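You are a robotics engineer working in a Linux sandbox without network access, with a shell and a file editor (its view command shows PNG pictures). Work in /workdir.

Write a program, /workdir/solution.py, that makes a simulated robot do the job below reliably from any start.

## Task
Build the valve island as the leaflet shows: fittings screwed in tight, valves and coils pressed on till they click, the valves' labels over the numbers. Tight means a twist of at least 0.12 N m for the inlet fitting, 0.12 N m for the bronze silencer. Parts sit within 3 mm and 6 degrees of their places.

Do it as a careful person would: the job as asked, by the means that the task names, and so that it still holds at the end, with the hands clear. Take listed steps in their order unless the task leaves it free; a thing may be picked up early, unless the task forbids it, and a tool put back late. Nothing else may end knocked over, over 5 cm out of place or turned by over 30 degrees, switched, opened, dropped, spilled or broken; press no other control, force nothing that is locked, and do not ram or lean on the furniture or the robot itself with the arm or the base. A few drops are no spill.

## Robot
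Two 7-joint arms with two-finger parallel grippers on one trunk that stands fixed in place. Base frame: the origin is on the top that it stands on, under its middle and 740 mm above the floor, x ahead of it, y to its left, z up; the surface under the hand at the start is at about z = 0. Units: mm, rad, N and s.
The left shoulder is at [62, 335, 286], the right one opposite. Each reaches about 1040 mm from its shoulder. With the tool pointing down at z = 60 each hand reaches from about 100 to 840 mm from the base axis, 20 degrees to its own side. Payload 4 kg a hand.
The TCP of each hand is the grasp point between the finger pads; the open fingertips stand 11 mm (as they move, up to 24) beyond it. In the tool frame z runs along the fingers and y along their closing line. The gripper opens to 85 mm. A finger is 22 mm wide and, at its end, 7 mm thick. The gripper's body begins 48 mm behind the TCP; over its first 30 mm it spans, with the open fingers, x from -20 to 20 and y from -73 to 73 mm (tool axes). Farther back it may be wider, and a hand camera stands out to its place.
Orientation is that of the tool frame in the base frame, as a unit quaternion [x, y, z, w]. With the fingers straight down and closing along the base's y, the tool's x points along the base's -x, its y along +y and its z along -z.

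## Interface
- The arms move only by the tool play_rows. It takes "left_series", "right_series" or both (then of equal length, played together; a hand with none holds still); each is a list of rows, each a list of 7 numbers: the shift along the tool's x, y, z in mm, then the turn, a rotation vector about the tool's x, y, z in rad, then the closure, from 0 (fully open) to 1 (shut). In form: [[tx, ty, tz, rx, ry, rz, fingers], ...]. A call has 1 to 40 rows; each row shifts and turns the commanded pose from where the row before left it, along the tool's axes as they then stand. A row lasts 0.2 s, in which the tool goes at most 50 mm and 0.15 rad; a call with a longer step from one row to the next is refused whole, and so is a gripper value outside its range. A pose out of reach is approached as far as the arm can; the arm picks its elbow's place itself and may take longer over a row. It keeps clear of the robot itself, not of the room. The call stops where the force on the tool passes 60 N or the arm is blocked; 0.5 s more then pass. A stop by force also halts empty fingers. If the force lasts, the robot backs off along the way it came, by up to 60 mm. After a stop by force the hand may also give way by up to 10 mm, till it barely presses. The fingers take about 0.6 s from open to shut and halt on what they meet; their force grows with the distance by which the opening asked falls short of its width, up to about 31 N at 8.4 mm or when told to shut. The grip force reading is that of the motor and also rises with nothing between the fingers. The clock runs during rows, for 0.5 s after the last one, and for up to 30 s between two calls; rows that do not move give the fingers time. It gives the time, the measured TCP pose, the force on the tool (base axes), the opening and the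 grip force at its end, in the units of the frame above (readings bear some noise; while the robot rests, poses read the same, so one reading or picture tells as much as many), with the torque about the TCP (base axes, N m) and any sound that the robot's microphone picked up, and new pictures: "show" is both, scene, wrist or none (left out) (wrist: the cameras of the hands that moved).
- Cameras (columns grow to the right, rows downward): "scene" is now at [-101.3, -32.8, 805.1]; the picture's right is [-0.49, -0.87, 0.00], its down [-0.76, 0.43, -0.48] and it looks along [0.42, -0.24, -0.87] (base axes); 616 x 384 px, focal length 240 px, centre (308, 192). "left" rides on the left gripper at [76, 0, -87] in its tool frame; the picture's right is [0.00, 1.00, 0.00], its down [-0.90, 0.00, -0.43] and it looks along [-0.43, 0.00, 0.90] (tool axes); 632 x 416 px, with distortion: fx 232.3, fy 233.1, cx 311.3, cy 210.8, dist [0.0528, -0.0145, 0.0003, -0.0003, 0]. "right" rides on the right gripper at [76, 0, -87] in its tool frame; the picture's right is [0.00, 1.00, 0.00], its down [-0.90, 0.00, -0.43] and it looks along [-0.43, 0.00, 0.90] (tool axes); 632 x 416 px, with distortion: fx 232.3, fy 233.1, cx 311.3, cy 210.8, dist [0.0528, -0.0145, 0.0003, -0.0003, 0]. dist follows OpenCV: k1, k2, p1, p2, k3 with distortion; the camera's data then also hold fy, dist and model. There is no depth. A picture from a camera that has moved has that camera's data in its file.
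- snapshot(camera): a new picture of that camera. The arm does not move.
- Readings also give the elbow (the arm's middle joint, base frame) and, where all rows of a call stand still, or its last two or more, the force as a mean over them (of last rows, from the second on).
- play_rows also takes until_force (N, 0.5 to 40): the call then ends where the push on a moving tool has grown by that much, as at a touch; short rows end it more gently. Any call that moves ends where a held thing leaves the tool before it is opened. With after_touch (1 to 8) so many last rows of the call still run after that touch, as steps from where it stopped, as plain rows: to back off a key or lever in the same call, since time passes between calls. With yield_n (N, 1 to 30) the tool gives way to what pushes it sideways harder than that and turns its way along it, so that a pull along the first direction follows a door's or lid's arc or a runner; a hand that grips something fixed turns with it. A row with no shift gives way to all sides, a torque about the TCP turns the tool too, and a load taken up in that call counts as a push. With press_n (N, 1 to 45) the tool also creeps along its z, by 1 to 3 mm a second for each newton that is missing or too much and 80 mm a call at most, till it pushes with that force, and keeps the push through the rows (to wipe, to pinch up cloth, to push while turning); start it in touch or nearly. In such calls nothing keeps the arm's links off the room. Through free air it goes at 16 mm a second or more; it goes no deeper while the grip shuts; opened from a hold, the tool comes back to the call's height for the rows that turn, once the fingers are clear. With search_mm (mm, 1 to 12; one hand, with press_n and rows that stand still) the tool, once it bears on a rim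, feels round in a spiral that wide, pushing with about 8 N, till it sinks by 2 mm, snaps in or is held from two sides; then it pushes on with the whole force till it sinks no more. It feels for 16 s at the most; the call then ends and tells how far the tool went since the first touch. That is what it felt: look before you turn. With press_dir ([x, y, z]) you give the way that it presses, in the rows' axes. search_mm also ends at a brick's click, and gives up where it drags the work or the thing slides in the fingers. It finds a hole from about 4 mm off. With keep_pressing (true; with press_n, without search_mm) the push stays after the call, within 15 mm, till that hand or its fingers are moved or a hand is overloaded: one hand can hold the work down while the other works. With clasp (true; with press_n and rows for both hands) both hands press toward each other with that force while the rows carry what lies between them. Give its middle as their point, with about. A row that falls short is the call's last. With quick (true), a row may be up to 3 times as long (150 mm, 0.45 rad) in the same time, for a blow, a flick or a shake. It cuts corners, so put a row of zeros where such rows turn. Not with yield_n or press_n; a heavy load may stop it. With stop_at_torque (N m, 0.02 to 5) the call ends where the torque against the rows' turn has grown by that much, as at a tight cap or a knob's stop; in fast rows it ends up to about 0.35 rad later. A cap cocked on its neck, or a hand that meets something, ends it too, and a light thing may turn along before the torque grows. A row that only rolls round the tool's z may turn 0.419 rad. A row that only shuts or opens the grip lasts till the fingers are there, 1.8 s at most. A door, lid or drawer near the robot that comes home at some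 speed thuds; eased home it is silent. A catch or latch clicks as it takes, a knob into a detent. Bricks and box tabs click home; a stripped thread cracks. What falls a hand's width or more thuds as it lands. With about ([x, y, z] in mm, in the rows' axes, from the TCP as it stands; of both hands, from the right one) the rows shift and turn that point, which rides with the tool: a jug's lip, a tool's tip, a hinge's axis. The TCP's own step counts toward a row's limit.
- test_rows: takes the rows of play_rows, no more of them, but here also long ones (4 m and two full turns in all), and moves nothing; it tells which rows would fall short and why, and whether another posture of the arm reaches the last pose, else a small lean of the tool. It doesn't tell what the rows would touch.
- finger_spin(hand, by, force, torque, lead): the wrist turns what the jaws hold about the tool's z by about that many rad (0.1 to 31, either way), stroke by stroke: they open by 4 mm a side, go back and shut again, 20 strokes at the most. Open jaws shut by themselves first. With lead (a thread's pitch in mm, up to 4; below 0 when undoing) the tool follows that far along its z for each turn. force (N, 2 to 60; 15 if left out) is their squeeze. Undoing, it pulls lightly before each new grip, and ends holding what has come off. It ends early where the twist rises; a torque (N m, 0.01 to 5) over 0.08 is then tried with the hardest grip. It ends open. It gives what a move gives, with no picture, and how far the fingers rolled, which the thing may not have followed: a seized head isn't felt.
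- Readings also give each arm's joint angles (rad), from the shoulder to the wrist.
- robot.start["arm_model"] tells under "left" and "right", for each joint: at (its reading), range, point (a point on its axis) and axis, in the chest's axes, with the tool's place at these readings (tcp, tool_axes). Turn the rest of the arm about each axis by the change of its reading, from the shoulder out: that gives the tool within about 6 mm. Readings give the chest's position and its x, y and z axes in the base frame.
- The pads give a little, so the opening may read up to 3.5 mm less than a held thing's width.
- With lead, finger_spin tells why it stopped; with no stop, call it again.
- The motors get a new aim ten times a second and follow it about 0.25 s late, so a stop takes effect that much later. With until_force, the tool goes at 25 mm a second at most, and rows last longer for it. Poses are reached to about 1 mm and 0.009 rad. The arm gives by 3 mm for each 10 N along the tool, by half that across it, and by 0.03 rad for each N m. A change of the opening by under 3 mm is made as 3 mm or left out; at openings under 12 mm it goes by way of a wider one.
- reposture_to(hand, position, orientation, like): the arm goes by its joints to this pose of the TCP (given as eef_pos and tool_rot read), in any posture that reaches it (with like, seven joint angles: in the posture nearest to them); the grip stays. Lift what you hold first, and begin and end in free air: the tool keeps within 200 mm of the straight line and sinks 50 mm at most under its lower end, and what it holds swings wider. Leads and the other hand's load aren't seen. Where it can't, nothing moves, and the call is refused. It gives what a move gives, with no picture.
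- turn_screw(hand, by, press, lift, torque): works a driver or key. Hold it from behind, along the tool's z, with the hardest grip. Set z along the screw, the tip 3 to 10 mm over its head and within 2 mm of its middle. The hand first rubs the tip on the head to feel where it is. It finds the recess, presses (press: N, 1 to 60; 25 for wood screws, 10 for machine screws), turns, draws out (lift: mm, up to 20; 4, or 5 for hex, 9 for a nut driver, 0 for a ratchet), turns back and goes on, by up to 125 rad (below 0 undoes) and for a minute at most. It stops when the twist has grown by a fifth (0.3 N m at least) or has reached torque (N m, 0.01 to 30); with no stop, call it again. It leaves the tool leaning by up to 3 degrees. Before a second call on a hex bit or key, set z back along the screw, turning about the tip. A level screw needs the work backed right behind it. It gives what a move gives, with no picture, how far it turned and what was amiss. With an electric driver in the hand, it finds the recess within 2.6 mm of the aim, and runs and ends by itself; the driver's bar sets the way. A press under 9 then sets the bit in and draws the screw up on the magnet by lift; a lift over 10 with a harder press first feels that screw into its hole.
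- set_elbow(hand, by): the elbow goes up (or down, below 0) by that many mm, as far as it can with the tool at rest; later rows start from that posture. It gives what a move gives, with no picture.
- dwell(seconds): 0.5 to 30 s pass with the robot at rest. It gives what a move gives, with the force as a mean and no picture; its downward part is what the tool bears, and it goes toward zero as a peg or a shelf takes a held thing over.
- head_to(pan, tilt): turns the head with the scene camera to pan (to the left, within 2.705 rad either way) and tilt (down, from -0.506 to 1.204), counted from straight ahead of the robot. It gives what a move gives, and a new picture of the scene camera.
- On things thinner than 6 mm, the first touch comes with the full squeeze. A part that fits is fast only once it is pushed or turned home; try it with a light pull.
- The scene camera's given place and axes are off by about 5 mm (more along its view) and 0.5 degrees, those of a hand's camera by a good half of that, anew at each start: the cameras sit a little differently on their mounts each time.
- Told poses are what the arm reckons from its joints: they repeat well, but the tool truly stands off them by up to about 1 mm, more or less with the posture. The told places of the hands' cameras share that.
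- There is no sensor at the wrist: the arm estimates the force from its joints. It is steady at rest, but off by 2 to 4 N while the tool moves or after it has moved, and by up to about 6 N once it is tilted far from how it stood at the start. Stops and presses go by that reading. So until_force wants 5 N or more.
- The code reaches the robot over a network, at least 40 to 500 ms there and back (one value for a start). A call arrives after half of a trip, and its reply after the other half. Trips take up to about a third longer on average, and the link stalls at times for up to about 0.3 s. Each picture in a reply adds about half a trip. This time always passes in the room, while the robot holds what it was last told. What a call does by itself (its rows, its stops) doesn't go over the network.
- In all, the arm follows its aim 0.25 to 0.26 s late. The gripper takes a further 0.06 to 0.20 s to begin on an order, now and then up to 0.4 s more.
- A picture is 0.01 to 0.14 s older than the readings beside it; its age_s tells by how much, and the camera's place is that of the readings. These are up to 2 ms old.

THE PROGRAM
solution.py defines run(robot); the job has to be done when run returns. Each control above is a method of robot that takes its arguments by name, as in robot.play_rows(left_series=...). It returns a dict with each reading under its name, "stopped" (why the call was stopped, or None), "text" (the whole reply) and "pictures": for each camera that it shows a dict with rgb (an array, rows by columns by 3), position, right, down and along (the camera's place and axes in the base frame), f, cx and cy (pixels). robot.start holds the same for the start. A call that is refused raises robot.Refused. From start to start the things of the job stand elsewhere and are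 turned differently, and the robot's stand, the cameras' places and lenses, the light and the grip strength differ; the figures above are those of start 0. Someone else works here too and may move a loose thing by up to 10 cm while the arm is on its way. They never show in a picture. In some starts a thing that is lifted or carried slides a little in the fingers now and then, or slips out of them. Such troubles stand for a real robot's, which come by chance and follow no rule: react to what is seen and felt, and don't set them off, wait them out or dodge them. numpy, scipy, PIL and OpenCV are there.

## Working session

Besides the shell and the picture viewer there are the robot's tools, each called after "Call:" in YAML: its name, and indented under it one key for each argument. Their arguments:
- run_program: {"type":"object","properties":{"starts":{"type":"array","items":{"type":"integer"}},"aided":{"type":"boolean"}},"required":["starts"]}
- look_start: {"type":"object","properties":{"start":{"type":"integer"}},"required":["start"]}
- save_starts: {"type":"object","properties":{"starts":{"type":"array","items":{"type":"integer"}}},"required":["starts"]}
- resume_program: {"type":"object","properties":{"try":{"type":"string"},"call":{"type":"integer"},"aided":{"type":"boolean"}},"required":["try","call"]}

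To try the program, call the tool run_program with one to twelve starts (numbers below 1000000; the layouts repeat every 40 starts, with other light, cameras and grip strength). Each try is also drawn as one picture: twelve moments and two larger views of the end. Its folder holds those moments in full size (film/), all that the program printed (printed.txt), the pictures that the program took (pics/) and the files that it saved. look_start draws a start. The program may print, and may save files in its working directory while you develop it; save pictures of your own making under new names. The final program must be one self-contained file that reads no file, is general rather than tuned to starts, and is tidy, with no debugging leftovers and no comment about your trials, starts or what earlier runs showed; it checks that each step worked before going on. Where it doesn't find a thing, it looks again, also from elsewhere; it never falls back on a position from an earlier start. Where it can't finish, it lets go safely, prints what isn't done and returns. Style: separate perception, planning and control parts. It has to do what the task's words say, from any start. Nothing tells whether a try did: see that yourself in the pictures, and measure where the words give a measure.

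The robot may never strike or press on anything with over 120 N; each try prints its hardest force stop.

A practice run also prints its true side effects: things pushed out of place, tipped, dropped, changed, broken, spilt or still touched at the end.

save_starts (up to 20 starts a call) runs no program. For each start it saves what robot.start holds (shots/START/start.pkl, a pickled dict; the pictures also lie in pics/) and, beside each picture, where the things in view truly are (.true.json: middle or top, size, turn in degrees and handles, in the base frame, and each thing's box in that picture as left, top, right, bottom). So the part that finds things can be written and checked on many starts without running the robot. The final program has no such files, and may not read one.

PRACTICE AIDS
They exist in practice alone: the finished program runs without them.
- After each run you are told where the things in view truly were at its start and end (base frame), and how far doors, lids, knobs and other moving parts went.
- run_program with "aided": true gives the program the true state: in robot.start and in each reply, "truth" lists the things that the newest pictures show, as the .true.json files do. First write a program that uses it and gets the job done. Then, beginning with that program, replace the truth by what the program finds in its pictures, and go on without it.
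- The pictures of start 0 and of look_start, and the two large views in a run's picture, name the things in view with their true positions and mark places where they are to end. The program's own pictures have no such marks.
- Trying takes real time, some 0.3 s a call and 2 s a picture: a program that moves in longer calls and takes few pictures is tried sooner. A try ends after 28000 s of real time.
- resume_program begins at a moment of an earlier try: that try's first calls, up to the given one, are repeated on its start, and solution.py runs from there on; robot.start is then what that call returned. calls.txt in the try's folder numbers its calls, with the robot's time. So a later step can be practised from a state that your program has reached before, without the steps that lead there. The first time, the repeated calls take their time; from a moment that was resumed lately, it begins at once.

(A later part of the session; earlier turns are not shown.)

Call:
run_program:
  starts: [7002,7003,7005,7006,7008,7009,7010,7012,7013,7017,7018,7019]

```text
start 7002: the program ran to its end; ended at 1975 s after 771 calls; force stops 0; side effects: none; picture: runs/047_start7002/film.png
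truly, at the start (base frame, mm): red valve middle [362.0, 125.0, 10.0], turned 76.0 degrees; white valve middle [259.0, 302.0, 10.0], turned 31.0 degrees; blue valve middle [116.0, 163.0, 10.0], turned -143.0 degrees; yellow valve middle [437.0, -82.0, 10.0], turned 128.0 degrees; green valve middle [113.0, 20.0, 10.0], turned -115.0 degrees; orange valve middle [444.0, 343.0, 10.0], turned 109.0 degrees; solenoid coil middle [334.0, 22.0, 11.0], turned 132.0 degrees; solenoid coil middle [355.0, -427.0, 11.0], turned 22.0 degrees; solenoid coil middle [125.0, -86.0, 11.0], turned -147.0 degrees; solenoid coil middle [437.0, 25.0, 11.0], turned -41.0 degrees; solenoid coil middle [171.0, -88.0, 11.0], turned -62.0 degrees; solenoid coil middle [526.0, -331.0, 11.0], turned -1.0 degrees; solenoid coil middle [192.0, -37.0, 11.0], turned 72.0 degrees; solenoid coil middle [260.0, -252.0, 11.0], turned -168.0 degrees; solenoid coil middle [368.0, -217.0, 11.0], turned -68.0 degrees; inlet fitting middle [214.0, -317.0, 12.0], turned -62.0 degrees
truly, at the end (base frame, mm): red valve middle [265.0, 65.0, 54.0], turned -90.0 degrees; white valve middle [265.0, 27.0, 54.0], turned -90.0 degrees; blue valve middle [265.0, -11.0, 54.0], turned -90.0 degrees; yellow valve middle [265.0, -49.0, 54.0], turned -90.0 degrees; green valve middle [265.0, -87.0, 54.0], turned -90.0 degrees; orange valve middle [265.0, -125.0, 54.0], turned -90.0 degrees; solenoid coil middle [238.0, 65.0, 67.0], turned 133.0 degrees; solenoid coil middle [238.0, -125.0, 67.0], turned 112.0 degrees; solenoid coil middle [238.0, -11.0, 67.0], turned -117.0 degrees; solenoid coil middle [292.0, -11.0, 67.0], turned -100.0 degrees; solenoid coil middle [292.0, 65.0, 67.0], turned -32.0 degrees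; solenoid coil middle [292.0, -125.0, 67.0], turned 30.0 degrees; solenoid coil middle [292.0, 27.0, 67.0], turned 132.0 degrees; solenoid coil middle [292.0, -49.0, 67.0], turned -167.0 degrees; solenoid coil middle [292.0, -87.0, 67.0], turned -38.0 degrees; inlet fitting middle [265.0, 113.0, 40.0], turned -68.0 degrees
Setback: the right arm did not reach its posture: stopped (right hand): the held thing left the tool; the commanded pose is now the measured one
The inlet fitting is fitted.
The silencer 1 is fitted.
The silencer 2 is fitted.
The red valve at station 1 is fitted.
The white valve at station 2 is fitted.
Setback: the fingers missed the blue valve
Setback: the left arm did not reach its posture: stopped (left hand): the held thing left the tool; the commanded pose is now the measured one
The blue valve at station 3 is fitted.
The yellow valve at station 4 is fitted.
The green valve at station 5 is fitted.
The orange valve at station 6 is fitted.
The rear coil at station 1 is fitted.
The front coil at station 1 is fitted.
The rear coil at station 2 is fitted.
The rear coil at station 3 is fitted.
The front coil at station 3 is fitted.
The rear coil at station 4 is fitted.
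The rear coil at station 5 is fitted.
The rear coil at station 6 is fitted.
The front coil at station 6 is fitted.
The valve island is built.

start 7003: the program ran to its end; ended at 1726 s after 692 calls; force stops 0; side effects: none; picture: runs/047_start7003/film.png
truly, at the start (base frame, mm): red valve middle [170.0, 275.0, 10.0], turned -142.0 degrees; white valve middle [444.0, 177.0, 10.0], turned -142.0 degrees; blue valve middle [355.0, 438.0, 10.0], turned 133.0 degrees; yellow valve middle [260.0, 289.0, 10.0], turned 109.0 degrees; green valve middle [448.0, 311.0, 10.0], turned -140.0 degrees; orange valve middle [229.0, 396.0, 10.0], turned 103.0 degrees; solenoid coil middle [455.0, -41.0, 11.0], turned -129.0 degrees; solenoid coil middle [580.0, -183.0, 11.0], turned -111.0 degrees; solenoid coil middle [382.0, -112.0, 11.0], turned 68.0 degrees; solenoid coil middle [421.0, 47.0, 11.0], turned -172.0 degrees; solenoid coil middle [210.0, -249.0, 11.0], turned -119.0 degrees; solenoid coil middle [181.0, 43.0, 11.0], turned -74.0 degrees; solenoid coil middle [355.0, 192.0, 11.0], turned -132.0 degrees; solenoid coil middle [116.0, 13.0, 11.0], turned 64.0 degrees; solenoid coil middle [337.0, -1.0, 11.0], turned -99.0 degrees; inlet fitting middle [192.0, -159.0, 12.0], turned 143.0 degrees
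truly, at the end (base frame, mm): red valve middle [265.0, 165.0, 54.0], turned -90.0 degrees; white valve middle [265.0, 127.0, 54.0], turned -90.0 degrees; blue valve middle [265.0, 89.0, 54.0], turned -90.0 degrees; yellow valve middle [265.0, 51.0, 54.0], turned -90.0 degrees; green valve middle [265.0, 13.0, 54.0], turned -90.0 degrees; orange valve middle [265.0, -25.0, 54.0], turned -90.0 degrees; solenoid coil middle [292.0, 51.0, 67.0], turned -94.0 degrees; solenoid coil middle [238.0, -25.0, 67.0], turned -83.0 degrees; solenoid coil middle [292.0, 13.0, 67.0], turned 59.0 degrees; solenoid coil middle [292.0, 89.0, 67.0], turned -172.0 degrees; solenoid coil middle [292.0, -26.0, 67.0], turned -89.0 degrees; solenoid coil middle [292.0, 165.0, 67.0], turned -43.0 degrees; solenoid coil middle [238.0, 165.0, 67.0], turned 169.0 degrees; solenoid coil middle [238.0, 89.0, 67.0], turned 64.0 degrees; solenoid coil middle [292.0, 127.0, 67.0], turned -40.0 degrees; inlet fitting middle [265.0, 213.0, 40.0], turned 120.0 degrees
The inlet fitting is fitted.
Setback: the left hand fell short: out of reach
The silencer 1 is fitted.
The silencer 2 is fitted.
The red valve at station 1 is fitted.
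The white valve at station 2 is fitted.
The blue valve at station 3 is fitted.
The yellow valve at station 4 is fitted.
The green valve at station 5 is fitted.
The orange valve at station 6 is fitted.
The rear coil at station 1 is fitted.
The front coil at station 1 is fitted.
The rear coil at station 2 is fitted.
The rear coil at station 3 is fitted.
The front coil at station 3 is fitted.
The rear coil at station 4 is fitted.
The rear coil at station 5 is fitted.
The rear coil at station 6 is fitted.
The front coil at station 6 is fitted.
The valve island is built.

start 7005: the program ran to its end; ended at 1844 s after 760 calls; force stops 0; side effects: none; picture: runs/047_start7005/film.png
truly, at the start (base frame, mm): red valve middle [375.0, 294.0, 10.0], turned -76.0 degrees; white valve middle [107.0, 104.0, 10.0], turned -131.0 degrees; blue valve middle [215.0, 478.0, 10.0], turned 38.0 degrees; yellow valve middle [445.0, 52.0, 10.0], turned -132.0 degrees; green valve middle [215.0, 319.0, 10.0], turned -99.0 degrees; orange valve middle [496.0, 352.0, 10.0], turned -39.0 degrees; solenoid coil middle [148.0, -133.0, 11.0], turned 178.0 degrees; solenoid coil middle [180.0, -373.0, 11.0], turned 41.0 degrees; solenoid coil middle [146.0, -290.0, 11.0], turned 167.0 degrees; solenoid coil middle [307.0, -120.0, 11.0], turned 11.0 degrees; solenoid coil middle [342.0, -176.0, 11.0], turned 40.0 degrees; solenoid coil middle [605.0, -207.0, 11.0], turned -137.0 degrees; solenoid coil middle [179.0, -213.0, 11.0], turned 19.0 degrees; solenoid coil middle [451.0, -24.0, 11.0], turned -90.0 degrees; solenoid coil middle [308.0, -264.0, 11.0], turned -123.0 degrees; inlet fitting middle [247.0, -202.0, 12.0], turned -106.0 degrees
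truly, at the end (base frame, mm): red valve middle [265.0, 165.0, 54.0], turned -90.0 degrees; white valve middle [265.0, 127.0, 54.0], turned -90.0 degrees; blue valve middle [265.0, 89.0, 54.0], turned -90.0 degrees; yellow valve middle [265.0, 51.0, 54.0], turned -90.0 degrees; green valve middle [265.0, 13.0, 54.0], turned -90.0 degrees; orange valve middle [265.0, -25.0, 54.0], turned -90.0 degrees; solenoid coil middle [292.0, 127.0, 67.0], turned 178.0 degrees; solenoid coil middle [238.0, -25.0, 67.0], turned 10.0 degrees; solenoid coil middle [292.0, 13.0, 67.0], turned 138.0 degrees; solenoid coil middle [292.0, 165.0, 67.0], turned 105.0 degrees; solenoid coil middle [292.0, 89.0, 67.0], turned 70.0 degrees; solenoid coil middle [292.0, -25.0, 67.0], turned -79.0 degrees; solenoid coil middle [238.0, 89.0, 67.0], turned 110.0 degrees; solenoid coil middle [238.0, 165.0, 67.0], turned -60.0 degrees; solenoid coil middle [292.0, 51.0, 67.0], turned -28.0 degrees; inlet fitting middle [265.0, 213.0, 40.0], turned 176.0 degrees
The inlet fitting is fitted.
The silencer 1 is fitted.
The silencer 2 is fitted.
The red valve at station 1 is fitted.
The white valve at station 2 is fitted.
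Setback: the blue valve wants another grasp
The blue valve at station 3 is fitted.
The yellow valve at station 4 is fitted.
The green valve at station 5 is fitted.
The orange valve at station 6 is fitted.
The rear coil at station 1 is fitted.
The front coil at station 1 is fitted.
The rear coil at station 2 is fitted.
The rear coil at station 3 is fitted.
The front coil at station 3 is fitted.
The rear coil at station 4 is fitted.
The rear coil at station 5 is fitted.
Setback: the fingers missed the coil
The rear coil at station 6 is fitted.
The front coil at station 6 is fitted.
The valve island is built.

start 7006: the program ran to its end; ended at 1563 s after 684 calls; force stops 0; side effects: none; picture: runs/047_start7006/film.png
truly, at the start (base frame, mm): red valve middle [199.0, 444.0, 10.0], turned -7.0 degrees; white valve middle [355.0, 475.0, 10.0], turned 88.0 degrees; blue valve middle [359.0, 161.0, 10.0], turned 156.0 degrees; yellow valve middle [426.0, 312.0, 10.0], turned -164.0 degrees; green valve middle [79.0, 146.0, 10.0], turned 100.0 degrees; orange valve middle [246.0, 311.0, 10.0], turned 50.0 degrees; solenoid coil middle [108.0, 18.0, 11.0], turned 160.0 degrees; solenoid coil middle [155.0, -309.0, 11.0], turned 79.0 degrees; solenoid coil middle [218.0, -130.0, 11.0], turned -150.0 degrees; solenoid coil middle [374.0, 58.0, 11.0], turned -27.0 degrees; solenoid coil middle [334.0, -104.0, 11.0], turned -7.0 degrees; solenoid coil middle [159.0, -11.0, 11.0], turned -66.0 degrees; solenoid coil middle [464.0, -355.0, 11.0], turned -141.0 degrees; solenoid coil middle [238.0, -216.0, 11.0], turned -83.0 degrees; solenoid coil middle [78.0, -78.0, 11.0], turned 18.0 degrees; inlet fitting middle [73.0, -180.0, 12.0],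 turned 6.0 degrees
truly, at the end (base frame, mm): red valve middle [265.0, 165.0, 54.0], turned -90.0 degrees; white valve middle [265.0, 127.0, 54.0], turned -90.0 degrees; blue valve middle [265.0, 89.0, 54.0], turned -90.0 degrees; yellow valve middle [265.0, 51.0, 54.0], turned -90.0 degrees; green valve middle [265.0, 13.0, 54.0], turned -90.0 degrees; orange valve middle [265.0, -25.0, 54.0], turned -90.0 degrees; solenoid coil middle [292.0, 89.0, 67.0], turned 129.0 degrees; solenoid coil middle [292.0, -25.0, 67.0], turned 130.0 degrees; solenoid coil middle [238.0, 89.0, 67.0], turned -90.0 degrees; solenoid coil middle [238.0, 165.0, 67.0], turned 4.0 degrees; solenoid coil middle [292.0, 165.0, 67.0], turned -37.0 degrees; solenoid coil middle [292.0, 127.0, 67.0], turned -64.0 degrees; solenoid coil middle [238.0, -25.0, 67.0], turned -120.0 degrees; solenoid coil middle [292.0, 13.0, 67.0], turned -84.0 degrees; solenoid coil middle [292.0, 51.0, 67.0], turned 80.0 degrees; inlet fitting middle [265.0, 213.0, 40.0], turned 119.0 degrees
Setback: the inlet fitting wants another grasp
The inlet fitting is fitted.
The silencer 1 is fitted.
The silencer 2 is fitted.
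Setback: the right hand fell short: stopped in row 9 (right hand): the held thing left the tool; the commanded pose is now the measured one
The red valve at station 1 is fitted.
The white valve at station 2 is fitted.
The blue valve at station 3 is fitted.
The yellow valve at station 4 is fitted.
The green valve at station 5 is fitted.
Setback: the left arm did not reach its posture: stopped (left hand): the held thing left the tool; the commanded pose is now the measured one
The orange valve at station 6 is fitted.
The rear coil at station 1 is fitted.
The front coil at station 1 is fitted.
The rear coil at station 2 is fitted.
The rear coil at station 3 is fitted.
The front coil at station 3 is fitted.
The rear coil at station 4 is fitted.
The rear coil at station 5 is fitted.
The rear coil at station 6 is fitted.
Setback: the left arm did not reach its posture: stopped (left hand): the held thing left the tool; the commanded pose is now the measured one
The front coil at station 6 is fitted.
The valve island is built.

start 7008: the program ran to its end; ended at 1690 s after 675 calls; force stops 0; side effects: none; picture: runs/047_start7008/film.png
truly, at the start (base frame, mm): red valve middle [438.0, 106.0, 10.0], turned 161.0 degrees; white valve middle [297.0, 468.0, 10.0], turned 93.0 degrees; blue valve middle [162.0, 251.0, 10.0], turned -117.0 degrees; yellow valve middle [441.0, 236.0, 10.0], turned 56.0 degrees; green valve middle [292.0, 293.0, 10.0], turned 7.0 degrees; orange valve middle [505.0, 365.0, 10.0], turned 150.0 degrees; solenoid coil middle [195.0, -107.0, 11.0], turned 164.0 degrees; solenoid coil middle [261.0, -191.0, 11.0], turned 20.0 degrees; solenoid coil middle [529.0, -261.0, 11.0], turned 34.0 degrees; solenoid coil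 middle [199.0, 97.0, 11.0], turned 92.0 degrees; solenoid coil middle [62.0, -120.0, 11.0], turned -46.0 degrees; solenoid coil middle [329.0, -312.0, 11.0], turned 5.0 degrees; solenoid coil middle [153.0, 18.0, 11.0], turned 160.0 degrees; solenoid coil middle [374.0, -181.0, 11.0], turned 31.0 degrees; solenoid coil middle [439.0, -95.0, 11.0], turned -139.0 degrees; inlet fitting middle [376.0, -286.0, 12.0], turned 151.0 degrees
truly, at the end (base frame, mm): red valve middle [265.0, 165.0, 54.0], turned -90.0 degrees; white valve middle [265.0, 127.0, 54.0], turned -90.0 degrees; blue valve middle [265.0, 89.0, 54.0], turned -90.0 degrees; yellow valve middle [265.0, 51.0, 54.0], turned -90.0 degrees; green valve middle [265.0, 13.0, 54.0], turned -90.0 degrees; orange valve middle [265.0, -25.0, 54.0], turned -90.0 degrees; solenoid coil middle [292.0, 165.0, 67.0], turned -106.0 degrees; solenoid coil middle [238.0, 89.0, 67.0], turned 81.0 degrees; solenoid coil middle [238.0, -25.0, 67.0], turned 94.0 degrees; solenoid coil middle [238.0, 165.0, 67.0], turned 93.0 degrees; solenoid coil middle [292.0, 51.0, 67.0], turned -16.0 degrees; solenoid coil middle [292.0, -25.0, 67.0], turned 34.0 degrees; solenoid coil middle [292.0, 127.0, 67.0], turned 99.0 degrees; solenoid coil middle [292.0, 13.0, 67.0], turned 28.0 degrees; solenoid coil middle [292.0, 89.0, 67.0], turned -109.0 degrees; inlet fitting middle [265.0, 213.0, 40.0], turned -114.0 degrees
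The inlet fitting is fitted.
Setback: the silencer wants another grasp
The silencer 1 is fitted.
The silencer 2 is fitted.
The red valve at station 1 is fitted.
The white valve at station 2 is fitted.
The blue valve at station 3 is fitted.
The yellow valve at station 4 is fitted.
The green valve at station 5 is fitted.
The orange valve at station 6 is fitted.
Setback: the coil wants another grasp
The rear coil at station 1 is fitted.
The front coil at station 1 is fitted.
The rear coil at station 2 is fitted.
The rear coil at station 3 is fitted.
The front coil at station 3 is fitted.
The rear coil at station 4 is fitted.
The rear coil at station 5 is fitted.
The rear coil at station 6 is fitted.
The front coil at station 6 is fitted.
The valve island is built.

start 7009: the program ran to its end; ended at 1793 s after 713 calls; force stops 0; side effects: none; picture: runs/047_start7009/film.png
truly, at the start (base frame, mm): red valve middle [323.0, 115.0, 10.0], turned -56.0 degrees; white valve middle [128.0, -80.0, 10.0], turned -49.0 degrees; blue valve middle [526.0, 154.0, 10.0], turned 94.0 degrees; yellow valve middle [418.0, 91.0, 10.0], turned -96.0 degrees; green valve middle [267.0, 270.0, 10.0], turned 49.0 degrees; orange valve middle [117.0, 100.0, 10.0], turned 113.0 degrees; solenoid coil middle [213.0, -504.0, 11.0], turned -72.0 degrees; solenoid coil middle [347.0, -248.0, 11.0], turned -94.0 degrees; solenoid coil middle [203.0, -570.0, 11.0], turned -53.0 degrees; solenoid coil middle [194.0, -299.0, 11.0], turned 45.0 degrees; solenoid coil middle [358.0, -332.0, 11.0], turned 115.0 degrees; solenoid coil middle [123.0, -223.0, 11.0], turned -43.0 degrees; solenoid coil middle [264.0, -461.0, 11.0], turned 6.0 degrees; solenoid coil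 middle [412.0, -205.0, 11.0], turned -72.0 degrees; inlet fitting middle [409.0, -78.0, 12.0], turned 11.0 degrees; bronze silencer middle [539.0, -461.0, 11.0], turned -56.0 degrees
truly, at the end (base frame, mm): red valve middle [265.0, -35.0, 54.0], turned -90.0 degrees; white valve middle [265.0, -73.0, 54.0], turned -90.0 degrees; blue valve middle [265.0, -111.0, 54.0], turned -90.0 degrees; yellow valve middle [265.0, -149.0, 54.0], turned -90.0 degrees; green valve middle [265.0, -187.0, 54.0], turned -90.0 degrees; orange valve middle [265.0, -225.0, 54.0], turned -90.0 degrees; solenoid coil middle [292.0, -225.0, 67.0], turned 20.0 degrees; solenoid coil middle [292.0, -35.0, 67.0], turned -64.0 degrees; solenoid coil middle [238.0, -225.0, 67.0], turned 7.0 degrees; solenoid coil middle [292.0, -111.0, 67.0], turned 75.0 degrees; solenoid coil middle [238.0, -111.0, 67.0], turned 85.0 degrees; solenoid coil middle [292.0, -73.0, 67.0], turned -13.0 degrees; solenoid coil middle [292.0, -187.0, 67.0], turned 96.0 degrees; solenoid coil middle [238.0, -35.0, 67.0], turned -42.0 degrees; solenoid coil middle [292.0, -149.0, 67.0], turned -132.0 degrees; inlet fitting middle [265.0, 13.0, 40.0], turned 131.0 degrees
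The inlet fitting is fitted.
The silencer 1 is fitted.
The silencer 2 is fitted.
The red valve at station 1 is fitted.
The white valve at station 2 is fitted.
The blue valve at station 3 is fitted.
The yellow valve at station 4 is fitted.
The green valve at station 5 is fitted.
The orange valve at station 6 is fitted.
The rear coil at station 1 is fitted.
The front coil at station 1 is fitted.
The rear coil at station 2 is fitted.
The rear coil at station 3 is fitted.
The front coil at station 3 is fitted.
The rear coil at station 4 is fitted.
The rear coil at station 5 is fitted.
The rear coil at station 6 is fitted.
The front coil at station 6 is fitted.
The valve island is built.

start 7010: the program ran to its end; ended at 1653 s after 725 calls; force stops 0; side effects: none; picture: runs/047_start7010/film.png
truly, at the start (base frame, mm): red valve middle [400.0, 95.0, 10.0], turned -81.0 degrees; white valve middle [169.0, 352.0, 10.0], turned 128.0 degrees; blue valve middle [287.0, 268.0, 10.0], turned -85.0 degrees; yellow valve middle [120.0, 117.0, 10.0], turned -149.0 degrees; green valve middle [434.0, 327.0, 10.0], turned 144.0 degrees; orange valve middle [533.0, 324.0, 10.0], turned 137.0 degrees; solenoid coil middle [161.0, -241.0, 11.0], turned 167.0 degrees; solenoid coil middle [134.0, -301.0, 11.0], turned -123.0 degrees; solenoid coil middle [295.0, -368.0, 11.0], turned -148.0 degrees; solenoid coil middle [123.0, -81.0, 11.0], turned 23.0 degrees; solenoid coil middle [200.0, -171.0, 11.0], turned -23.0 degrees; solenoid coil middle [324.0, -248.0, 11.0], turned 44.0 degrees; solenoid coil middle [499.0, -377.0, 11.0], turned 115.0 degrees; solenoid coil middle [373.0, -242.0, 11.0], turned 87.0 degrees; inlet fitting middle [67.0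, -114.0, 12.0], turned 14.0 degrees; bronze silencer middle [369.0, -80.0, 11.0], turned -11.0 degrees
truly, at the end (base frame, mm): red valve middle [265.0, 65.0, 54.0], turned -90.0 degrees; white valve middle [265.0, 27.0, 54.0], turned -90.0 degrees; blue valve middle [265.0, -11.0, 54.0], turned -90.0 degrees; yellow valve middle [265.0, -49.0, 54.0], turned -90.0 degrees; green valve middle [265.0, -87.0, 54.0], turned -90.0 degrees; orange valve middle [265.0, -125.0, 54.0], turned -90.0 degrees; solenoid coil middle [292.0, 27.0, 67.0], turned -123.0 degrees; solenoid coil middle [292.0, -49.0, 67.0], turned -91.0 degrees; solenoid coil middle [292.0, -87.0, 67.0], turned -178.0 degrees; solenoid coil middle [238.0, 65.0, 67.0], turned 24.0 degrees; solenoid coil middle [292.0, 65.0, 67.0], turned 36.0 degrees; solenoid coil middle [292.0, -11.0, 67.0], turned 73.0 degrees; solenoid coil middle [292.0, -125.0, 67.0], turned -155.0 degrees; solenoid coil middle [238.0, -11.0, 67.0], turned 57.0 degrees; solenoid coil middle [238.0, -125.0, 67.0], turned -123.0 degrees; inlet fitting middle [265.0, 113.0, 40.0], turned -179.0 degrees
The inlet fitting is fitted.
The silencer 1 is fitted.
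The silencer 2 is fitted.
The red valve at station 1 is fitted.
Setback: the fingers missed the white valve
The white valve at station 2 is fitted.
The blue valve at station 3 is fitted.
The yellow valve at station 4 is fitted.
The green valve at station 5 is fitted.
The orange valve at station 6 is fitted.
The rear coil at station 1 is fitted.
The front coil at station 1 is fitted.
The rear coil at station 2 is fitted.
The rear coil at station 3 is fitted.
The front coil at station 3 is fitted.
The rear coil at station 4 is fitted.
The rear coil at station 5 is fitted.
The rear coil at station 6 is fitted.
The front coil at station 6 is fitted.
The valve island is built.

start 7012: the program ran to its end; ended at 1768 s after 699 calls; force stops 0; side effects: none; picture: runs/047_start7012/film.png
truly, at the start (base frame, mm): red valve middle [168.0, 213.0, 10.0], turned -112.0 degrees; white valve middle [379.0, 85.0, 10.0], turned -11.0 degrees; blue valve middle [126.0, 41.0, 10.0], turned 2.0 degrees; yellow valve middle [431.0, -77.0, 10.0], turned -99.0 degrees; green valve middle [219.0, 71.0, 10.0], turned -160.0 degrees; orange valve middle [391.0, 189.0, 10.0], turned -160.0 degrees; solenoid coil middle [461.0, -183.0, 11.0], turned 122.0 degrees; solenoid coil middle [327.0, -46.0, 11.0], turned 65.0 degrees; solenoid coil middle [183.0, -55.0, 11.0], turned 113.0 degrees; solenoid coil middle [284.0, -492.0, 11.0], turned 106.0 degrees; solenoid coil middle [208.0, -296.0, 11.0], turned -92.0 degrees; solenoid coil middle [344.0, -444.0, 11.0], turned -76.0 degrees; solenoid coil middle [353.0, -183.0, 11.0], turned -23.0 degrees; solenoid coil middle [420.0, -228.0, 11.0], turned 89.0 degrees; solenoid coil middle [138.0, -220.0,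 11.0], turned 30.0 degrees; inlet fitting middle [280.0, -374.0, 12.0], turned -58.0 degrees
truly, at the end (base frame, mm): red valve middle [265.0, -35.0, 54.0], turned -90.0 degrees; white valve middle [265.0, -73.0, 54.0], turned -90.0 degrees; blue valve middle [265.0, -111.0, 54.0], turned -90.0 degrees; yellow valve middle [265.0, -149.0, 54.0], turned -90.0 degrees; green valve middle [265.0, -187.0, 54.0], turned -90.0 degrees; orange valve middle [265.0, -225.0, 54.0], turned -90.0 degrees; solenoid coil middle [292.0, -187.0, 67.0], turned 153.0 degrees; solenoid coil middle [238.0, -35.0, 67.0], turned 68.0 degrees; solenoid coil middle [292.0, -73.0, 67.0], turned 83.0 degrees; solenoid coil middle [238.0, -225.0, 67.0], turned 75.0 degrees; solenoid coil middle [292.0, -35.0, 67.0], turned -121.0 degrees; solenoid coil middle [292.0, -225.0, 67.0], turned -108.0 degrees; solenoid coil middle [292.0, -111.0, 67.0], turned -56.0 degrees; solenoid coil middle [238.0, -111.0, 67.0], turned 116.0 degrees; solenoid coil middle [292.0, -149.0, 67.0], turned 92.0 degrees; inlet fitting middle [265.0, 13.0, 40.0], turned -150.0 degrees
The inlet fitting is fitted.
The silencer 1 is fitted.
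The silencer 2 is fitted.
The red valve at station 1 is fitted.
The white valve at station 2 is fitted.
The blue valve at station 3 is fitted.
The yellow valve at station 4 is fitted.
The green valve at station 5 is fitted.
The orange valve at station 6 is fitted.
The rear coil at station 1 is fitted.
The front coil at station 1 is fitted.
The rear coil at station 2 is fitted.
Setback: the coil wants another grasp
The rear coil at station 3 is fitted.
The front coil at station 3 is fitted.
The rear coil at station 4 is fitted.
The rear coil at station 5 is fitted.
The rear coil at station 6 is fitted.
The front coil at station 6 is fitted.
The valve island is built.

start 7013: the program ran to its end; ended at 1649 s after 698 calls; force stops 0; side effects: none; picture: runs/047_start7013/film.png
truly, at the start (base frame, mm): red valve middle [363.0, 184.0, 10.0], turned -178.0 degrees; white valve middle [431.0, 83.0, 10.0], turned -178.0 degrees; blue valve middle [398.0, 286.0, 10.0], turned -101.0 degrees; yellow valve middle [346.0, -10.0, 10.0], turned -25.0 degrees; green valve middle [102.0, 134.0, 10.0], turned 180.0 degrees; orange valve middle [190.0, 282.0, 10.0], turned -1.0 degrees; solenoid coil middle [432.0, 20.0, 11.0], turned 59.0 degrees; solenoid coil middle [518.0, -239.0, 11.0], turned -21.0 degrees; solenoid coil middle [331.0, -86.0, 11.0], turned 111.0 degrees; solenoid coil middle [192.0, -295.0, 11.0], turned -4.0 degrees; solenoid coil middle [125.0, -264.0, 11.0], turned -168.0 degrees; solenoid coil middle [306.0, -259.0, 11.0], turned 158.0 degrees; solenoid coil middle [427.0, -157.0, 11.0], turned -73.0 degrees; solenoid coil middle [395.0, -86.0, 11.0], turned 174.0 degrees; solenoid coil middle [161.0, -79.0, 11.0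], turned -92.0 degrees; inlet fitting middle [364.0, -144.0, 12.0], turned 152.0 degrees
truly, at the end (base frame, mm): red valve middle [265.0, 65.0, 54.0], turned -90.0 degrees; white valve middle [265.0, 27.0, 54.0], turned -90.0 degrees; blue valve middle [265.0, -11.0, 54.0], turned -90.0 degrees; yellow valve middle [265.0, -49.0, 54.0], turned -90.0 degrees; green valve middle [265.0, -87.0, 54.0], turned -90.0 degrees; orange valve middle [265.0, -125.0, 54.0], turned -90.0 degrees; solenoid coil middle [238.0, 65.0, 67.0], turned 90.0 degrees; solenoid coil middle [238.0, -125.0, 67.0], turned -21.0 degrees; solenoid coil middle [292.0, 65.0, 67.0], turned 110.0 degrees; solenoid coil middle [292.0, -87.0, 67.0], turned 26.0 degrees; solenoid coil middle [292.0, -125.0, 67.0], turned -137.0 degrees; solenoid coil middle [292.0, -49.0, 67.0], turned -172.0 degrees; solenoid coil middle [238.0, -11.0, 67.0], turned -38.0 degrees; solenoid coil middle [292.0, -11.0, 67.0], turned 174.0 degrees; solenoid coil middle [292.0, 27.0, 67.0], turned -61.0 degrees; inlet fitting middle [265.0, 113.0, 40.0], turned -29.0 degrees
The inlet fitting is fitted.
The silencer 1 is fitted.
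The silencer 2 is fitted.
The red valve at station 1 is fitted.
The white valve at station 2 is fitted.
Setback: the blue valve wants another grasp
The blue valve at station 3 is fitted.
The yellow valve at station 4 is fitted.
The green valve at station 5 is fitted.
The orange valve at station 6 is fitted.
The rear coil at station 1 is fitted.
The front coil at station 1 is fitted.
The rear coil at station 2 is fitted.
The rear coil at station 3 is fitted.
Setback: the fingers missed the coil
The front coil at station 3 is fitted.
The rear coil at station 4 is fitted.
The rear coil at station 5 is fitted.
The rear coil at station 6 is fitted.
The front coil at station 6 is fitted.
The valve island is built.

start 7017: the program ran to its end; ended at 1680 s after 707 calls; force stops 0; side effects: none; picture: runs/047_start7017/film.png
truly, at the start (base frame, mm): red valve middle [392.0, 246.0, 10.0], turned 70.0 degrees; white valve middle [126.0, 219.0, 10.0], turned -68.0 degrees; blue valve middle [373.0, 90.0, 10.0], turned -24.0 degrees; yellow valve middle [353.0, 486.0, 10.0], turned 4.0 degrees; green valve middle [303.0, 378.0, 10.0], turned 166.0 degrees; orange valve middle [401.0, 376.0, 10.0], turned -50.0 degrees; solenoid coil middle [193.0, 137.0, 11.0], turned -72.0 degrees; solenoid coil middle [191.0, -109.0, 11.0], turned 176.0 degrees; solenoid coil middle [646.0, -148.0, 11.0], turned -56.0 degrees; solenoid coil middle [317.0, -194.0, 11.0], turned 102.0 degrees; solenoid coil middle [459.0, -341.0, 11.0], turned 8.0 degrees; solenoid coil middle [100.0, -211.0, 11.0], turned 29.0 degrees; solenoid coil middle [339.0, -80.0, 11.0], turned -124.0 degrees; solenoid coil middle [195.0, 87.0, 11.0], turned 33.0 degrees; solenoid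 coil middle [173.0, -331.0, 11.0], turned 96.0 degrees; inlet fitting middle [162.0, -35.0, 12.0], turned -68.0 degrees
truly, at the end (base frame, mm): red valve middle [265.0, 165.0, 54.0], turned -90.0 degrees; white valve middle [265.0, 127.0, 54.0], turned -90.0 degrees; blue valve middle [265.0, 89.0, 54.0], turned -90.0 degrees; yellow valve middle [265.0, 51.0, 54.0], turned -90.0 degrees; green valve middle [265.0, 13.0, 54.0], turned -90.0 degrees; orange valve middle [265.0, -25.0, 54.0], turned -90.0 degrees; solenoid coil middle [238.0, 165.0, 67.0], turned -72.0 degrees; solenoid coil middle [292.0, 89.0, 67.0], turned -125.0 degrees; solenoid coil middle [292.0, -25.0, 67.0], turned 3.0 degrees; solenoid coil middle [238.0, 89.0, 67.0], turned -140.0 degrees; solenoid coil middle [238.0, -25.0, 67.0], turned -51.0 degrees; solenoid coil middle [292.0, 51.0, 67.0], turned 59.0 degrees; solenoid coil middle [292.0, 165.0, 67.0], turned -154.0 degrees; solenoid coil middle [292.0, 127.0, 67.0], turned -27.0 degrees; solenoid coil middle [292.0, 13.0, 67.0], turned 96.0 degrees; inlet fitting middle [265.0, 213.0, 40.0], turned -91.0 degrees
The inlet fitting is fitted.
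The silencer 1 is fitted.
The silencer 2 is fitted.
The red valve at station 1 is fitted.
The white valve at station 2 is fitted.
The blue valve at station 3 is fitted.
The yellow valve at station 4 is fitted.
The green valve at station 5 is fitted.
The orange valve at station 6 is fitted.
The rear coil at station 1 is fitted.
The front coil at station 1 is fitted.
The rear coil at station 2 is fitted.
The rear coil at station 3 is fitted.
The front coil at station 3 is fitted.
The rear coil at station 4 is fitted.
The rear coil at station 5 is fitted.
The rear coil at station 6 is fitted.
The front coil at station 6 is fitted.
The valve island is built.

start 7018: the program ran to its end; ended at 1812 s after 739 calls; force stops 0; side effects: none; picture: runs/047_start7018/film.png
truly, at the start (base frame, mm): red valve middle [82.0, 217.0, 10.0], turned -37.0 degrees; white valve middle [215.0, 482.0, 10.0], turned 11.0 degrees; blue valve middle [372.0, 65.0, 10.0], turned -66.0 degrees; yellow valve middle [181.0, 302.0, 10.0], turned -136.0 degrees; green valve middle [441.0, 248.0, 10.0], turned -114.0 degrees; orange valve middle [412.0, 364.0, 10.0], turned 116.0 degrees; solenoid coil middle [209.0, -363.0, 11.0], turned 177.0 degrees; solenoid coil middle [139.0, -93.0, 11.0], turned 9.0 degrees; solenoid coil middle [298.0, -356.0, 11.0], turned 139.0 degrees; solenoid coil middle [357.0, -123.0, 11.0], turned 5.0 degrees; solenoid coil middle [124.0, -236.0, 11.0], turned 179.0 degrees; solenoid coil middle [589.0, -216.0, 11.0], turned 16.0 degrees; solenoid coil middle [123.0, 50.0, 11.0], turned -73.0 degrees; solenoid coil middle [142.0, -47.0, 11.0], turned -80.0 degrees; solenoid coil middle [438.0, 2.0, 11.0], turned 4.0 degrees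; inlet fitting middle [378.0, -21.0, 12.0], turned 56.0 degrees
truly, at the end (base frame, mm): red valve middle [265.0, 165.0, 54.0], turned -90.0 degrees; white valve middle [265.0, 127.0, 54.0], turned -90.0 degrees; blue valve middle [265.0, 89.0, 54.0], turned -90.0 degrees; yellow valve middle [265.0, 51.0, 54.0], turned -90.0 degrees; green valve middle [265.0, 13.0, 54.0], turned -90.0 degrees; orange valve middle [265.0, -25.0, 54.0], turned -90.0 degrees; solenoid coil middle [238.0, -25.0, 67.0], turned -123.0 degrees; solenoid coil middle [238.0, 89.0, 67.0], turned 10.0 degrees; solenoid coil middle [292.0, -25.0, 67.0], turned -100.0 degrees; solenoid coil middle [292.0, 89.0, 67.0], turned 5.0 degrees; solenoid coil middle [292.0, 51.0, 67.0], turned -121.0 degrees; solenoid coil middle [292.0, 13.0, 67.0], turned 46.0 degrees; solenoid coil middle [292.0, 127.0, 67.0], turned -133.0 degrees; solenoid coil middle [292.0, 165.0, 67.0], turned -80.0 degrees; solenoid coil middle [238.0, 165.0, 67.0], turned 64.0 degrees; inlet fitting middle [265.0, 213.0, 40.0], turned -133.0 degrees
The inlet fitting is fitted.
The silencer 1 is fitted.
The silencer 2 is fitted.
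The red valve at station 1 is fitted.
The white valve at station 2 is fitted.
The blue valve at station 3 is fitted.
The yellow valve at station 4 is fitted.
The green valve at station 5 is fitted.
The orange valve at station 6 is fitted.
The rear coil at station 1 is fitted.
The front coil at station 1 is fitted.
The rear coil at station 2 is fitted.
The rear coil at station 3 is fitted.
The front coil at station 3 is fitted.
The rear coil at station 4 is fitted.
The rear coil at station 5 is fitted.
The rear coil at station 6 is fitted.
The front coil at station 6 is fitted.
The valve island is built.

start 7019: the program ran to its end; ended at 1807 s after 706 calls; force stops 0; side effects: none; picture: runs/047_start7019/film.png
truly, at the start (base frame, mm): red valve middle [420.0, 262.0, 10.0], turned -81.0 degrees; white valve middle [290.0, 554.0, 10.0], turned -95.0 degrees; blue valve middle [148.0, 399.0, 10.0], turned 135.0 degrees; yellow valve middle [160.0, 156.0, 10.0], turned -89.0 degrees; green valve middle [66.0, 173.0, 10.0], turned 159.0 degrees; solenoid coil middle [130.0, -185.0, 11.0], turned 147.0 degrees; solenoid coil middle [393.0, 138.0, 11.0], turned 75.0 degrees; solenoid coil middle [340.0, 126.0, 11.0], turned 60.0 degrees; solenoid coil middle [412.0, 185.0, 11.0], turned 66.0 degrees; solenoid coil middle [356.0, -99.0, 11.0], turned 93.0 degrees; solenoid coil middle [340.0, -40.0, 11.0], turned 129.0 degrees; solenoid coil middle [435.0, 34.0, 11.0], turned -128.0 degrees; solenoid coil middle [286.0, -178.0, 11.0], turned -122.0 degrees; solenoid coil middle [318.0, -133.0, 11.0], turned 87.0 degrees; inlet fitting middle [280.0, -309.0, 12.0], turned -134.0 degrees; bronze silencer middle [259.0, -98.0, 11.0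], turned -152.0 degrees
truly, at the end (base frame, mm): red valve middle [265.0, 265.0, 54.0], turned -90.0 degrees; white valve middle [265.0, 227.0, 54.0], turned -90.0 degrees; blue valve middle [265.0, 189.0, 54.0], turned -90.0 degrees; yellow valve middle [265.0, 151.0, 54.0], turned -90.0 degrees; green valve middle [265.0, 113.0, 54.0], turned -90.0 degrees; orange valve middle [265.0, 75.0, 54.0], turned -90.0 degrees; solenoid coil middle [238.0, 75.0, 67.0], turned 147.0 degrees; solenoid coil middle [292.0, 227.0, 67.0], turned 105.0 degrees; solenoid coil middle [292.0, 265.0, 67.0], turned 32.0 degrees; solenoid coil middle [238.0, 265.0, 67.0], turned 136.0 degrees; solenoid coil middle [292.0, 151.0, 67.0], turned 154.0 degrees; solenoid coil middle [238.0, 189.0, 67.0], turned -172.0 degrees; solenoid coil middle [292.0, 189.0, 67.0], turned -98.0 degrees; solenoid coil middle [292.0, 75.0, 67.0], turned -123.0 degrees; solenoid coil middle [292.0, 113.0, 67.0], turned 87.0 degrees; inlet fitting middle [265.0, 313.0, 40.0], turned -79.0 degrees
The inlet fitting is fitted.
The silencer 1 is fitted.
The silencer 2 is fitted.
The red valve at station 1 is fitted.
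The white valve at station 2 is fitted.
The blue valve at station 3 is fitted.
The yellow valve at station 4 is fitted.
The green valve at station 5 is fitted.
The orange valve at station 6 is fitted.
The rear coil at station 1 is fitted.
Setback: the fingers missed the coil
The front coil at station 1 is fitted.
The rear coil at station 2 is fitted.
The rear coil at station 3 is fitted.
The front coil at station 3 is fitted.
The rear coil at station 4 is fitted.
The rear coil at station 5 is fitted.
The rear coil at station 6 is fitted.
The front coil at station 6 is fitted.
The valve island is built.
```

```bash
cd /workdir && export OMP_NUM_THREADS=1 && timeout 560 python3 tmp/silv.py runs/047_* 2>&1 | tail -14; for d in runs/047_*; do echo "$d drops $(grep -c 'left the tool' $d/printed.txt) setbacks $(grep -c Setback $d/printed.txt)"; done
```

```text
047_start7002 inlet fitting +0.0 (18) silencer 1 -0.5 (14) silencer 2 -0.5 (14)
047_start7003 inlet fitting +1.0 (14) silencer 1 -0.5 (16) silencer 2 -0.5 (14)
047_start7005 inlet fitting +0.5 (14) silencer 1 -0.5 (21) silencer 2 +0.0 (16)
047_start7006 inlet fitting +0.5 (9) silencer 1 -0.5 (24) silencer 2 +0.0 (18)
047_start7008 inlet fitting +0.5 (13) silencer 1 +0.0 (19) silencer 2 -0.5 (14)
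047_start7009 inlet fitting -0.5 (21) silencer 1 -2.0 (14) silencer 2 -2.0 (13)
047_start7010 inlet fitting +0.0 (21) silencer 1 +0.0 (17) silencer 2 +0.0 (18)
047_start7012 inlet fitting +0.5 (17) silencer 1 +0.0 (17) silencer 2 -0.5 (21)
047_start7013 inlet fitting +0.5 (14) silencer 1 -0.5 (22) silencer 2 +0.0 (12)
047_start7017 inlet fitting -0.5 (13) silencer 1 +0.0 (19) silencer 2 +0.0 (14)
047_start7018 inlet fitting +0.5 (10) silencer 1 +0.0 (22) silencer 2 +0.0 (24)
047_start7019 inlet fitting +1.0 (8) silencer 1 -0.5 (15) silencer 2 -0.5 (18)
runs/047_start7002 drops 2 setbacks 3
runs/047_start7003 drops 0 setbacks 1
runs/047_start7005 drops 0 setbacks 2
runs/047_start7006 drops 3 setbacks 4
runs/047_start7008 drops 0 setbacks 2
runs/047_start7009 drops 0 setbacks 0
runs/047_start7010 drops 0 setbacks 1
runs/047_start7012 drops 0 setbacks 1
runs/047_start7013 drops 0 setbacks 2
runs/047_start7017 drops 0 setbacks 0
runs/047_start7018 drops 0 setbacks 0
runs/047_start7019 drops 0 setbacks 1
```

Call:
run_program:
  starts: [7021,7022,7023,7024,7025,7027,7028,7030,7031,7032,7033,7034]

```text
start 7021: the program ran to its end; ended at 1750 s after 749 calls; force stops 0; side effects: none; picture: runs/048_start7021/film.png
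truly, at the start (base frame, mm): red valve middle [491.0, 290.0, 10.0], turned 142.0 degrees; white valve middle [59.0, 113.0, 10.0], turned 11.0 degrees; blue valve middle [75.0, -155.0, 10.0], turned 8.0 degrees; yellow valve middle [221.0, 302.0, 10.0], turned 158.0 degrees; green valve middle [131.0, -6.0, 10.0], turned -55.0 degrees; orange valve middle [309.0, 148.0, 10.0], turned 76.0 degrees; solenoid coil middle [323.0, 43.0, 11.0], turned 100.0 degrees; solenoid coil middle [157.0, -173.0, 11.0], turned 167.0 degrees; solenoid coil middle [48.0, -251.0, 11.0], turned -17.0 degrees; solenoid coil middle [398.0, -140.0, 11.0], turned -10.0 degrees; solenoid coil middle [224.0, -351.0, 11.0], turned -4.0 degrees; solenoid coil middle [368.0, -517.0, 11.0], turned 45.0 degrees; solenoid coil middle [340.0, -241.0, 11.0], turned 101.0 degrees; solenoid coil middle [317.0, -19.0, 11.0], turned 121.0 degrees; solenoid coil middle [400.0, -233.0, 11.0], turned -24.0 degrees; inlet fitting middle [168.0, -305.0, 12.0], turned 52.0 degrees
truly, at the end (base frame, mm): red valve middle [215.0, 15.0, 54.0], turned -90.0 degrees; white valve middle [215.0, -23.0, 54.0], turned -90.0 degrees; blue valve middle [215.0, -61.0, 54.0], turned -90.0 degrees; yellow valve middle [215.0, -99.0, 54.0], turned -90.0 degrees; green valve middle [215.0, -137.0, 54.0], turned -90.0 degrees; orange valve middle [215.0, -175.0, 54.0], turned -90.0 degrees; solenoid coil middle [242.0, -23.0, 67.0], turned 70.0 degrees; solenoid coil middle [242.0, 15.0, 67.0], turned -162.0 degrees; solenoid coil middle [242.0, -99.0, 67.0], turned -138.0 degrees; solenoid coil middle [242.0, -61.0, 67.0], turned 20.0 degrees; solenoid coil middle [242.0, -175.0, 67.0], turned -4.0 degrees; solenoid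 coil middle [188.0, -175.0, 67.0], turned -165.0 degrees; solenoid coil middle [188.0, -61.0, 67.0], turned 71.0 degrees; solenoid coil middle [188.0, 15.0, 67.0], turned 122.0 degrees; solenoid coil middle [242.0, -137.0, 67.0], turned -54.0 degrees; inlet fitting middle [215.0, 63.0, 40.0], turned -59.0 degrees
The inlet fitting is fitted.
The silencer 1 is fitted.
Setback: the fingers missed the silencer
The silencer 2 is fitted.
The red valve at station 1 is fitted.
Setback: the fingers missed the white valve
The white valve at station 2 is fitted.
The blue valve at station 3 is fitted.
The yellow valve at station 4 is fitted.
The green valve at station 5 is fitted.
The orange valve at station 6 is fitted.
Setback: the coil wants another grasp
The rear coil at station 1 is fitted.
The front coil at station 1 is fitted.
The rear coil at station 2 is fitted.
The rear coil at station 3 is fitted.
The front coil at station 3 is fitted.
The rear coil at station 4 is fitted.
The rear coil at station 5 is fitted.
The rear coil at station 6 is fitted.
The front coil at station 6 is fitted.
The valve island is built.

start 7022: the program ran to its end; ended at 1697 s after 702 calls; force stops 0; side effects: none; picture: runs/048_start7022/film.png
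truly, at the start (base frame, mm): red valve middle [212.0, 235.0, 10.0], turned 20.0 degrees; white valve middle [-3.0, 223.0, 10.0], turned 106.0 degrees; blue valve middle [371.0, 101.0, 10.0], turned 163.0 degrees; yellow valve middle [314.0, -136.0, 10.0], turned 95.0 degrees; green valve middle [303.0, 74.0, 10.0], turned -82.0 degrees; orange valve middle [346.0, 232.0, 10.0], turned 48.0 degrees; solenoid coil middle [339.0, -30.0, 11.0], turned -154.0 degrees; solenoid coil middle [373.0, -103.0, 11.0], turned -168.0 degrees; solenoid coil middle [289.0, -229.0, 11.0], turned -83.0 degrees; solenoid coil middle [43.0, -181.0, 11.0], turned 14.0 degrees; solenoid coil middle [417.0, -447.0, 11.0], turned -53.0 degrees; solenoid coil middle [302.0, -302.0, 11.0], turned -58.0 degrees; solenoid coil middle [373.0, 17.0, 11.0], turned -148.0 degrees; solenoid coil middle [329.0, -230.0, 11.0], turned -74.0 degrees; solenoid coil middle [466.0, -325.0, 11.0], turned 91.0 degrees; inlet fitting middle [215.0, -252.0, 12.0], turned 130.0 degrees
truly, at the end (base frame, mm): red valve middle [215.0, 65.0, 54.0], turned -90.0 degrees; white valve middle [215.0, 27.0, 54.0], turned -90.0 degrees; blue valve middle [215.0, -11.0, 54.0], turned -90.0 degrees; yellow valve middle [215.0, -49.0, 54.0], turned -90.0 degrees; green valve middle [215.0, -87.0, 54.0], turned -90.0 degrees; orange valve middle [215.0, -125.0, 54.0], turned -90.0 degrees; solenoid coil middle [188.0, 65.0, 67.0], turned -154.0 degrees; solenoid coil middle [242.0, -11.0, 67.0], turned -139.0 degrees; solenoid coil middle [242.0, 65.0, 67.0], turned -23.0 degrees; solenoid coil middle [242.0, -49.0, 67.0], turned 43.0 degrees; solenoid coil middle [188.0, -125.0, 67.0], turned -113.0 degrees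; solenoid coil middle [242.0, -87.0, 67.0], turned -28.0 degrees; solenoid coil middle [242.0, 27.0, 67.0], turned 151.0 degrees; solenoid coil middle [188.0, -11.0, 67.0], turned -45.0 degrees; solenoid coil middle [242.0, -125.0, 67.0], turned 30.0 degrees; inlet fitting middle [215.0, 113.0, 40.0], turned -120.0 degrees
The inlet fitting is fitted.
Setback: the silencer wants another grasp
The silencer 1 is fitted.
Setback: the silencer wants another grasp
The silencer 2 is fitted.
The red valve at station 1 is fitted.
The white valve at station 2 is fitted.
The blue valve at station 3 is fitted.
The yellow valve at station 4 is fitted.
The green valve at station 5 is fitted.
The orange valve at station 6 is fitted.
The rear coil at station 1 is fitted.
The front coil at station 1 is fitted.
The rear coil at station 2 is fitted.
The rear coil at station 3 is fitted.
The front coil at station 3 is fitted.
The rear coil at station 4 is fitted.
The rear coil at station 5 is fitted.
The rear coil at station 6 is fitted.
The front coil at station 6 is fitted.
The valve island is built.

start 7023: the program ran to its end; ended at 2171 s after 841 calls; force stops 0; side effects: none; picture: runs/048_start7023/film.png
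truly, at the start (base frame, mm): red valve middle [387.0, 134.0, 10.0], turned 119.0 degrees; white valve middle [161.0, 432.0, 10.0], turned 26.0 degrees; blue valve middle [138.0, 77.0, 10.0], turned 148.0 degrees; yellow valve middle [550.0, 261.0, 10.0], turned 64.0 degrees; green valve middle [299.0, 410.0, 10.0], turned -26.0 degrees; orange valve middle [167.0, 182.0, 10.0], turned 134.0 degrees; solenoid coil middle [110.0, -45.0, 11.0], turned -78.0 degrees; solenoid coil middle [395.0, 42.0, 11.0], turned 42.0 degrees; solenoid coil middle [325.0, -66.0, 11.0], turned -71.0 degrees; solenoid coil middle [273.0, -471.0, 11.0], turned -25.0 degrees; solenoid coil middle [186.0, -149.0, 11.0], turned -120.0 degrees; solenoid coil middle [357.0, -327.0, 11.0], turned -5.0 degrees; solenoid coil middle [482.0, -260.0, 11.0], turned 145.0 degrees; solenoid coil middle [338.0, -285.0, 11.0], turned -94.0 degrees; solenoid coil middle [444.0, -416.0, 11.0], turned 14.0 degrees; inlet fitting middle [375.0, -18.0, 12.0], turned 85.0 degrees
truly, at the end (base frame, mm): red valve middle [265.0, 115.0, 54.0], turned -90.0 degrees; white valve middle [265.0, 77.0, 54.0], turned -90.0 degrees; blue valve middle [265.0, 39.0, 54.0], turned -90.0 degrees; yellow valve middle [265.0, 1.0, 54.0], turned -90.0 degrees; green valve middle [265.0, -37.0, 54.0], turned -90.0 degrees; orange valve middle [265.0, -75.0, 54.0], turned -90.0 degrees; solenoid coil middle [292.0, 77.0, 67.0], turned -18.0 degrees; solenoid coil middle [238.0, 115.0, 67.0], turned 11.0 degrees; solenoid coil middle [292.0, 116.0, 67.0], turned -40.0 degrees; solenoid coil middle [238.0, -75.0, 67.0], turned -54.0 degrees; solenoid coil middle [292.0, 39.0, 67.0], turned -88.0 degrees; solenoid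 coil middle [292.0, -37.0, 67.0], turned -35.0 degrees; solenoid coil middle [292.0, 1.0, 67.0], turned -124.0 degrees; solenoid coil middle [238.0, 39.0, 67.0], turned -34.0 degrees; solenoid coil middle [292.0, -75.0, 67.0], turned -16.0 degrees; inlet fitting middle [265.0, 163.0, 40.0], turned 159.0 degrees
The inlet fitting is fitted.
Setback: the fingers missed the silencer
The silencer 1 is fitted.
Setback: the left hand fell short: stopped in row 1 (left hand): the held thing left the tool; the commanded pose is now the measured one
The silencer 2 is fitted.
Setback: the red valve wants another grasp
The red valve at station 1 is fitted.
The white valve at station 2 is fitted.
Setback: the left hand fell short: stopped in row 1 (left hand): the held thing left the tool; the commanded pose is now the measured one
The blue valve at station 3 is fitted.
The yellow valve at station 4 is fitted.
Setback: the left arm did not reach its posture: stopped (left hand): the held thing left the tool; the commanded pose is now the measured one
The green valve at station 5 is fitted.
Setback: the left arm did not reach its posture: stopped (left hand): the held thing left the tool; the commanded pose is now the measured one
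The orange valve at station 6 is fitted.
The rear coil at station 1 is fitted.
The front coil at station 1 is fitted.
The rear coil at station 2 is fitted.
The rear coil at station 3 is fitted.
The front coil at station 3 is fitted.
The rear coil at station 4 is fitted.
The rear coil at station 5 is fitted.
The rear coil at station 6 is fitted.
The front coil at station 6 is fitted.
The valve island is built.

start 7024: the program ran to its end; ended at 1727 s after 724 calls; force stops 0; side effects: none; picture: runs/048_start7024/film.png
truly, at the start (base frame, mm): red valve middle [218.0, 458.0, 10.0], turned -154.0 degrees; white valve middle [250.0, 341.0, 10.0], turned 118.0 degrees; blue valve middle [184.0, 187.0, 10.0], turned 150.0 degrees; yellow valve middle [79.0, 86.0, 10.0], turned -62.0 degrees; green valve middle [359.0, 434.0, 10.0], turned -109.0 degrees; orange valve middle [436.0, 35.0, 10.0], turned 174.0 degrees; solenoid coil middle [239.0, -401.0, 11.0], turned 106.0 degrees; solenoid coil middle [259.0, -230.0, 11.0], turned 74.0 degrees; solenoid coil middle [185.0, 21.0, 11.0], turned -103.0 degrees; solenoid coil middle [342.0, -320.0, 11.0], turned -149.0 degrees; solenoid coil middle [440.0, -65.0, 11.0], turned -23.0 degrees; solenoid coil middle [602.0, -228.0, 11.0], turned 15.0 degrees; solenoid coil middle [124.0, -260.0, 11.0], turned -111.0 degrees; solenoid coil middle [330.0, 35.0, 11.0], turned 138.0 degrees; solenoid coil middle [322.0, -209.0, 11.0], turned -17.0 degrees; inlet fitting middle [523.0, -214.0, 12.0], turned 146.0 degrees
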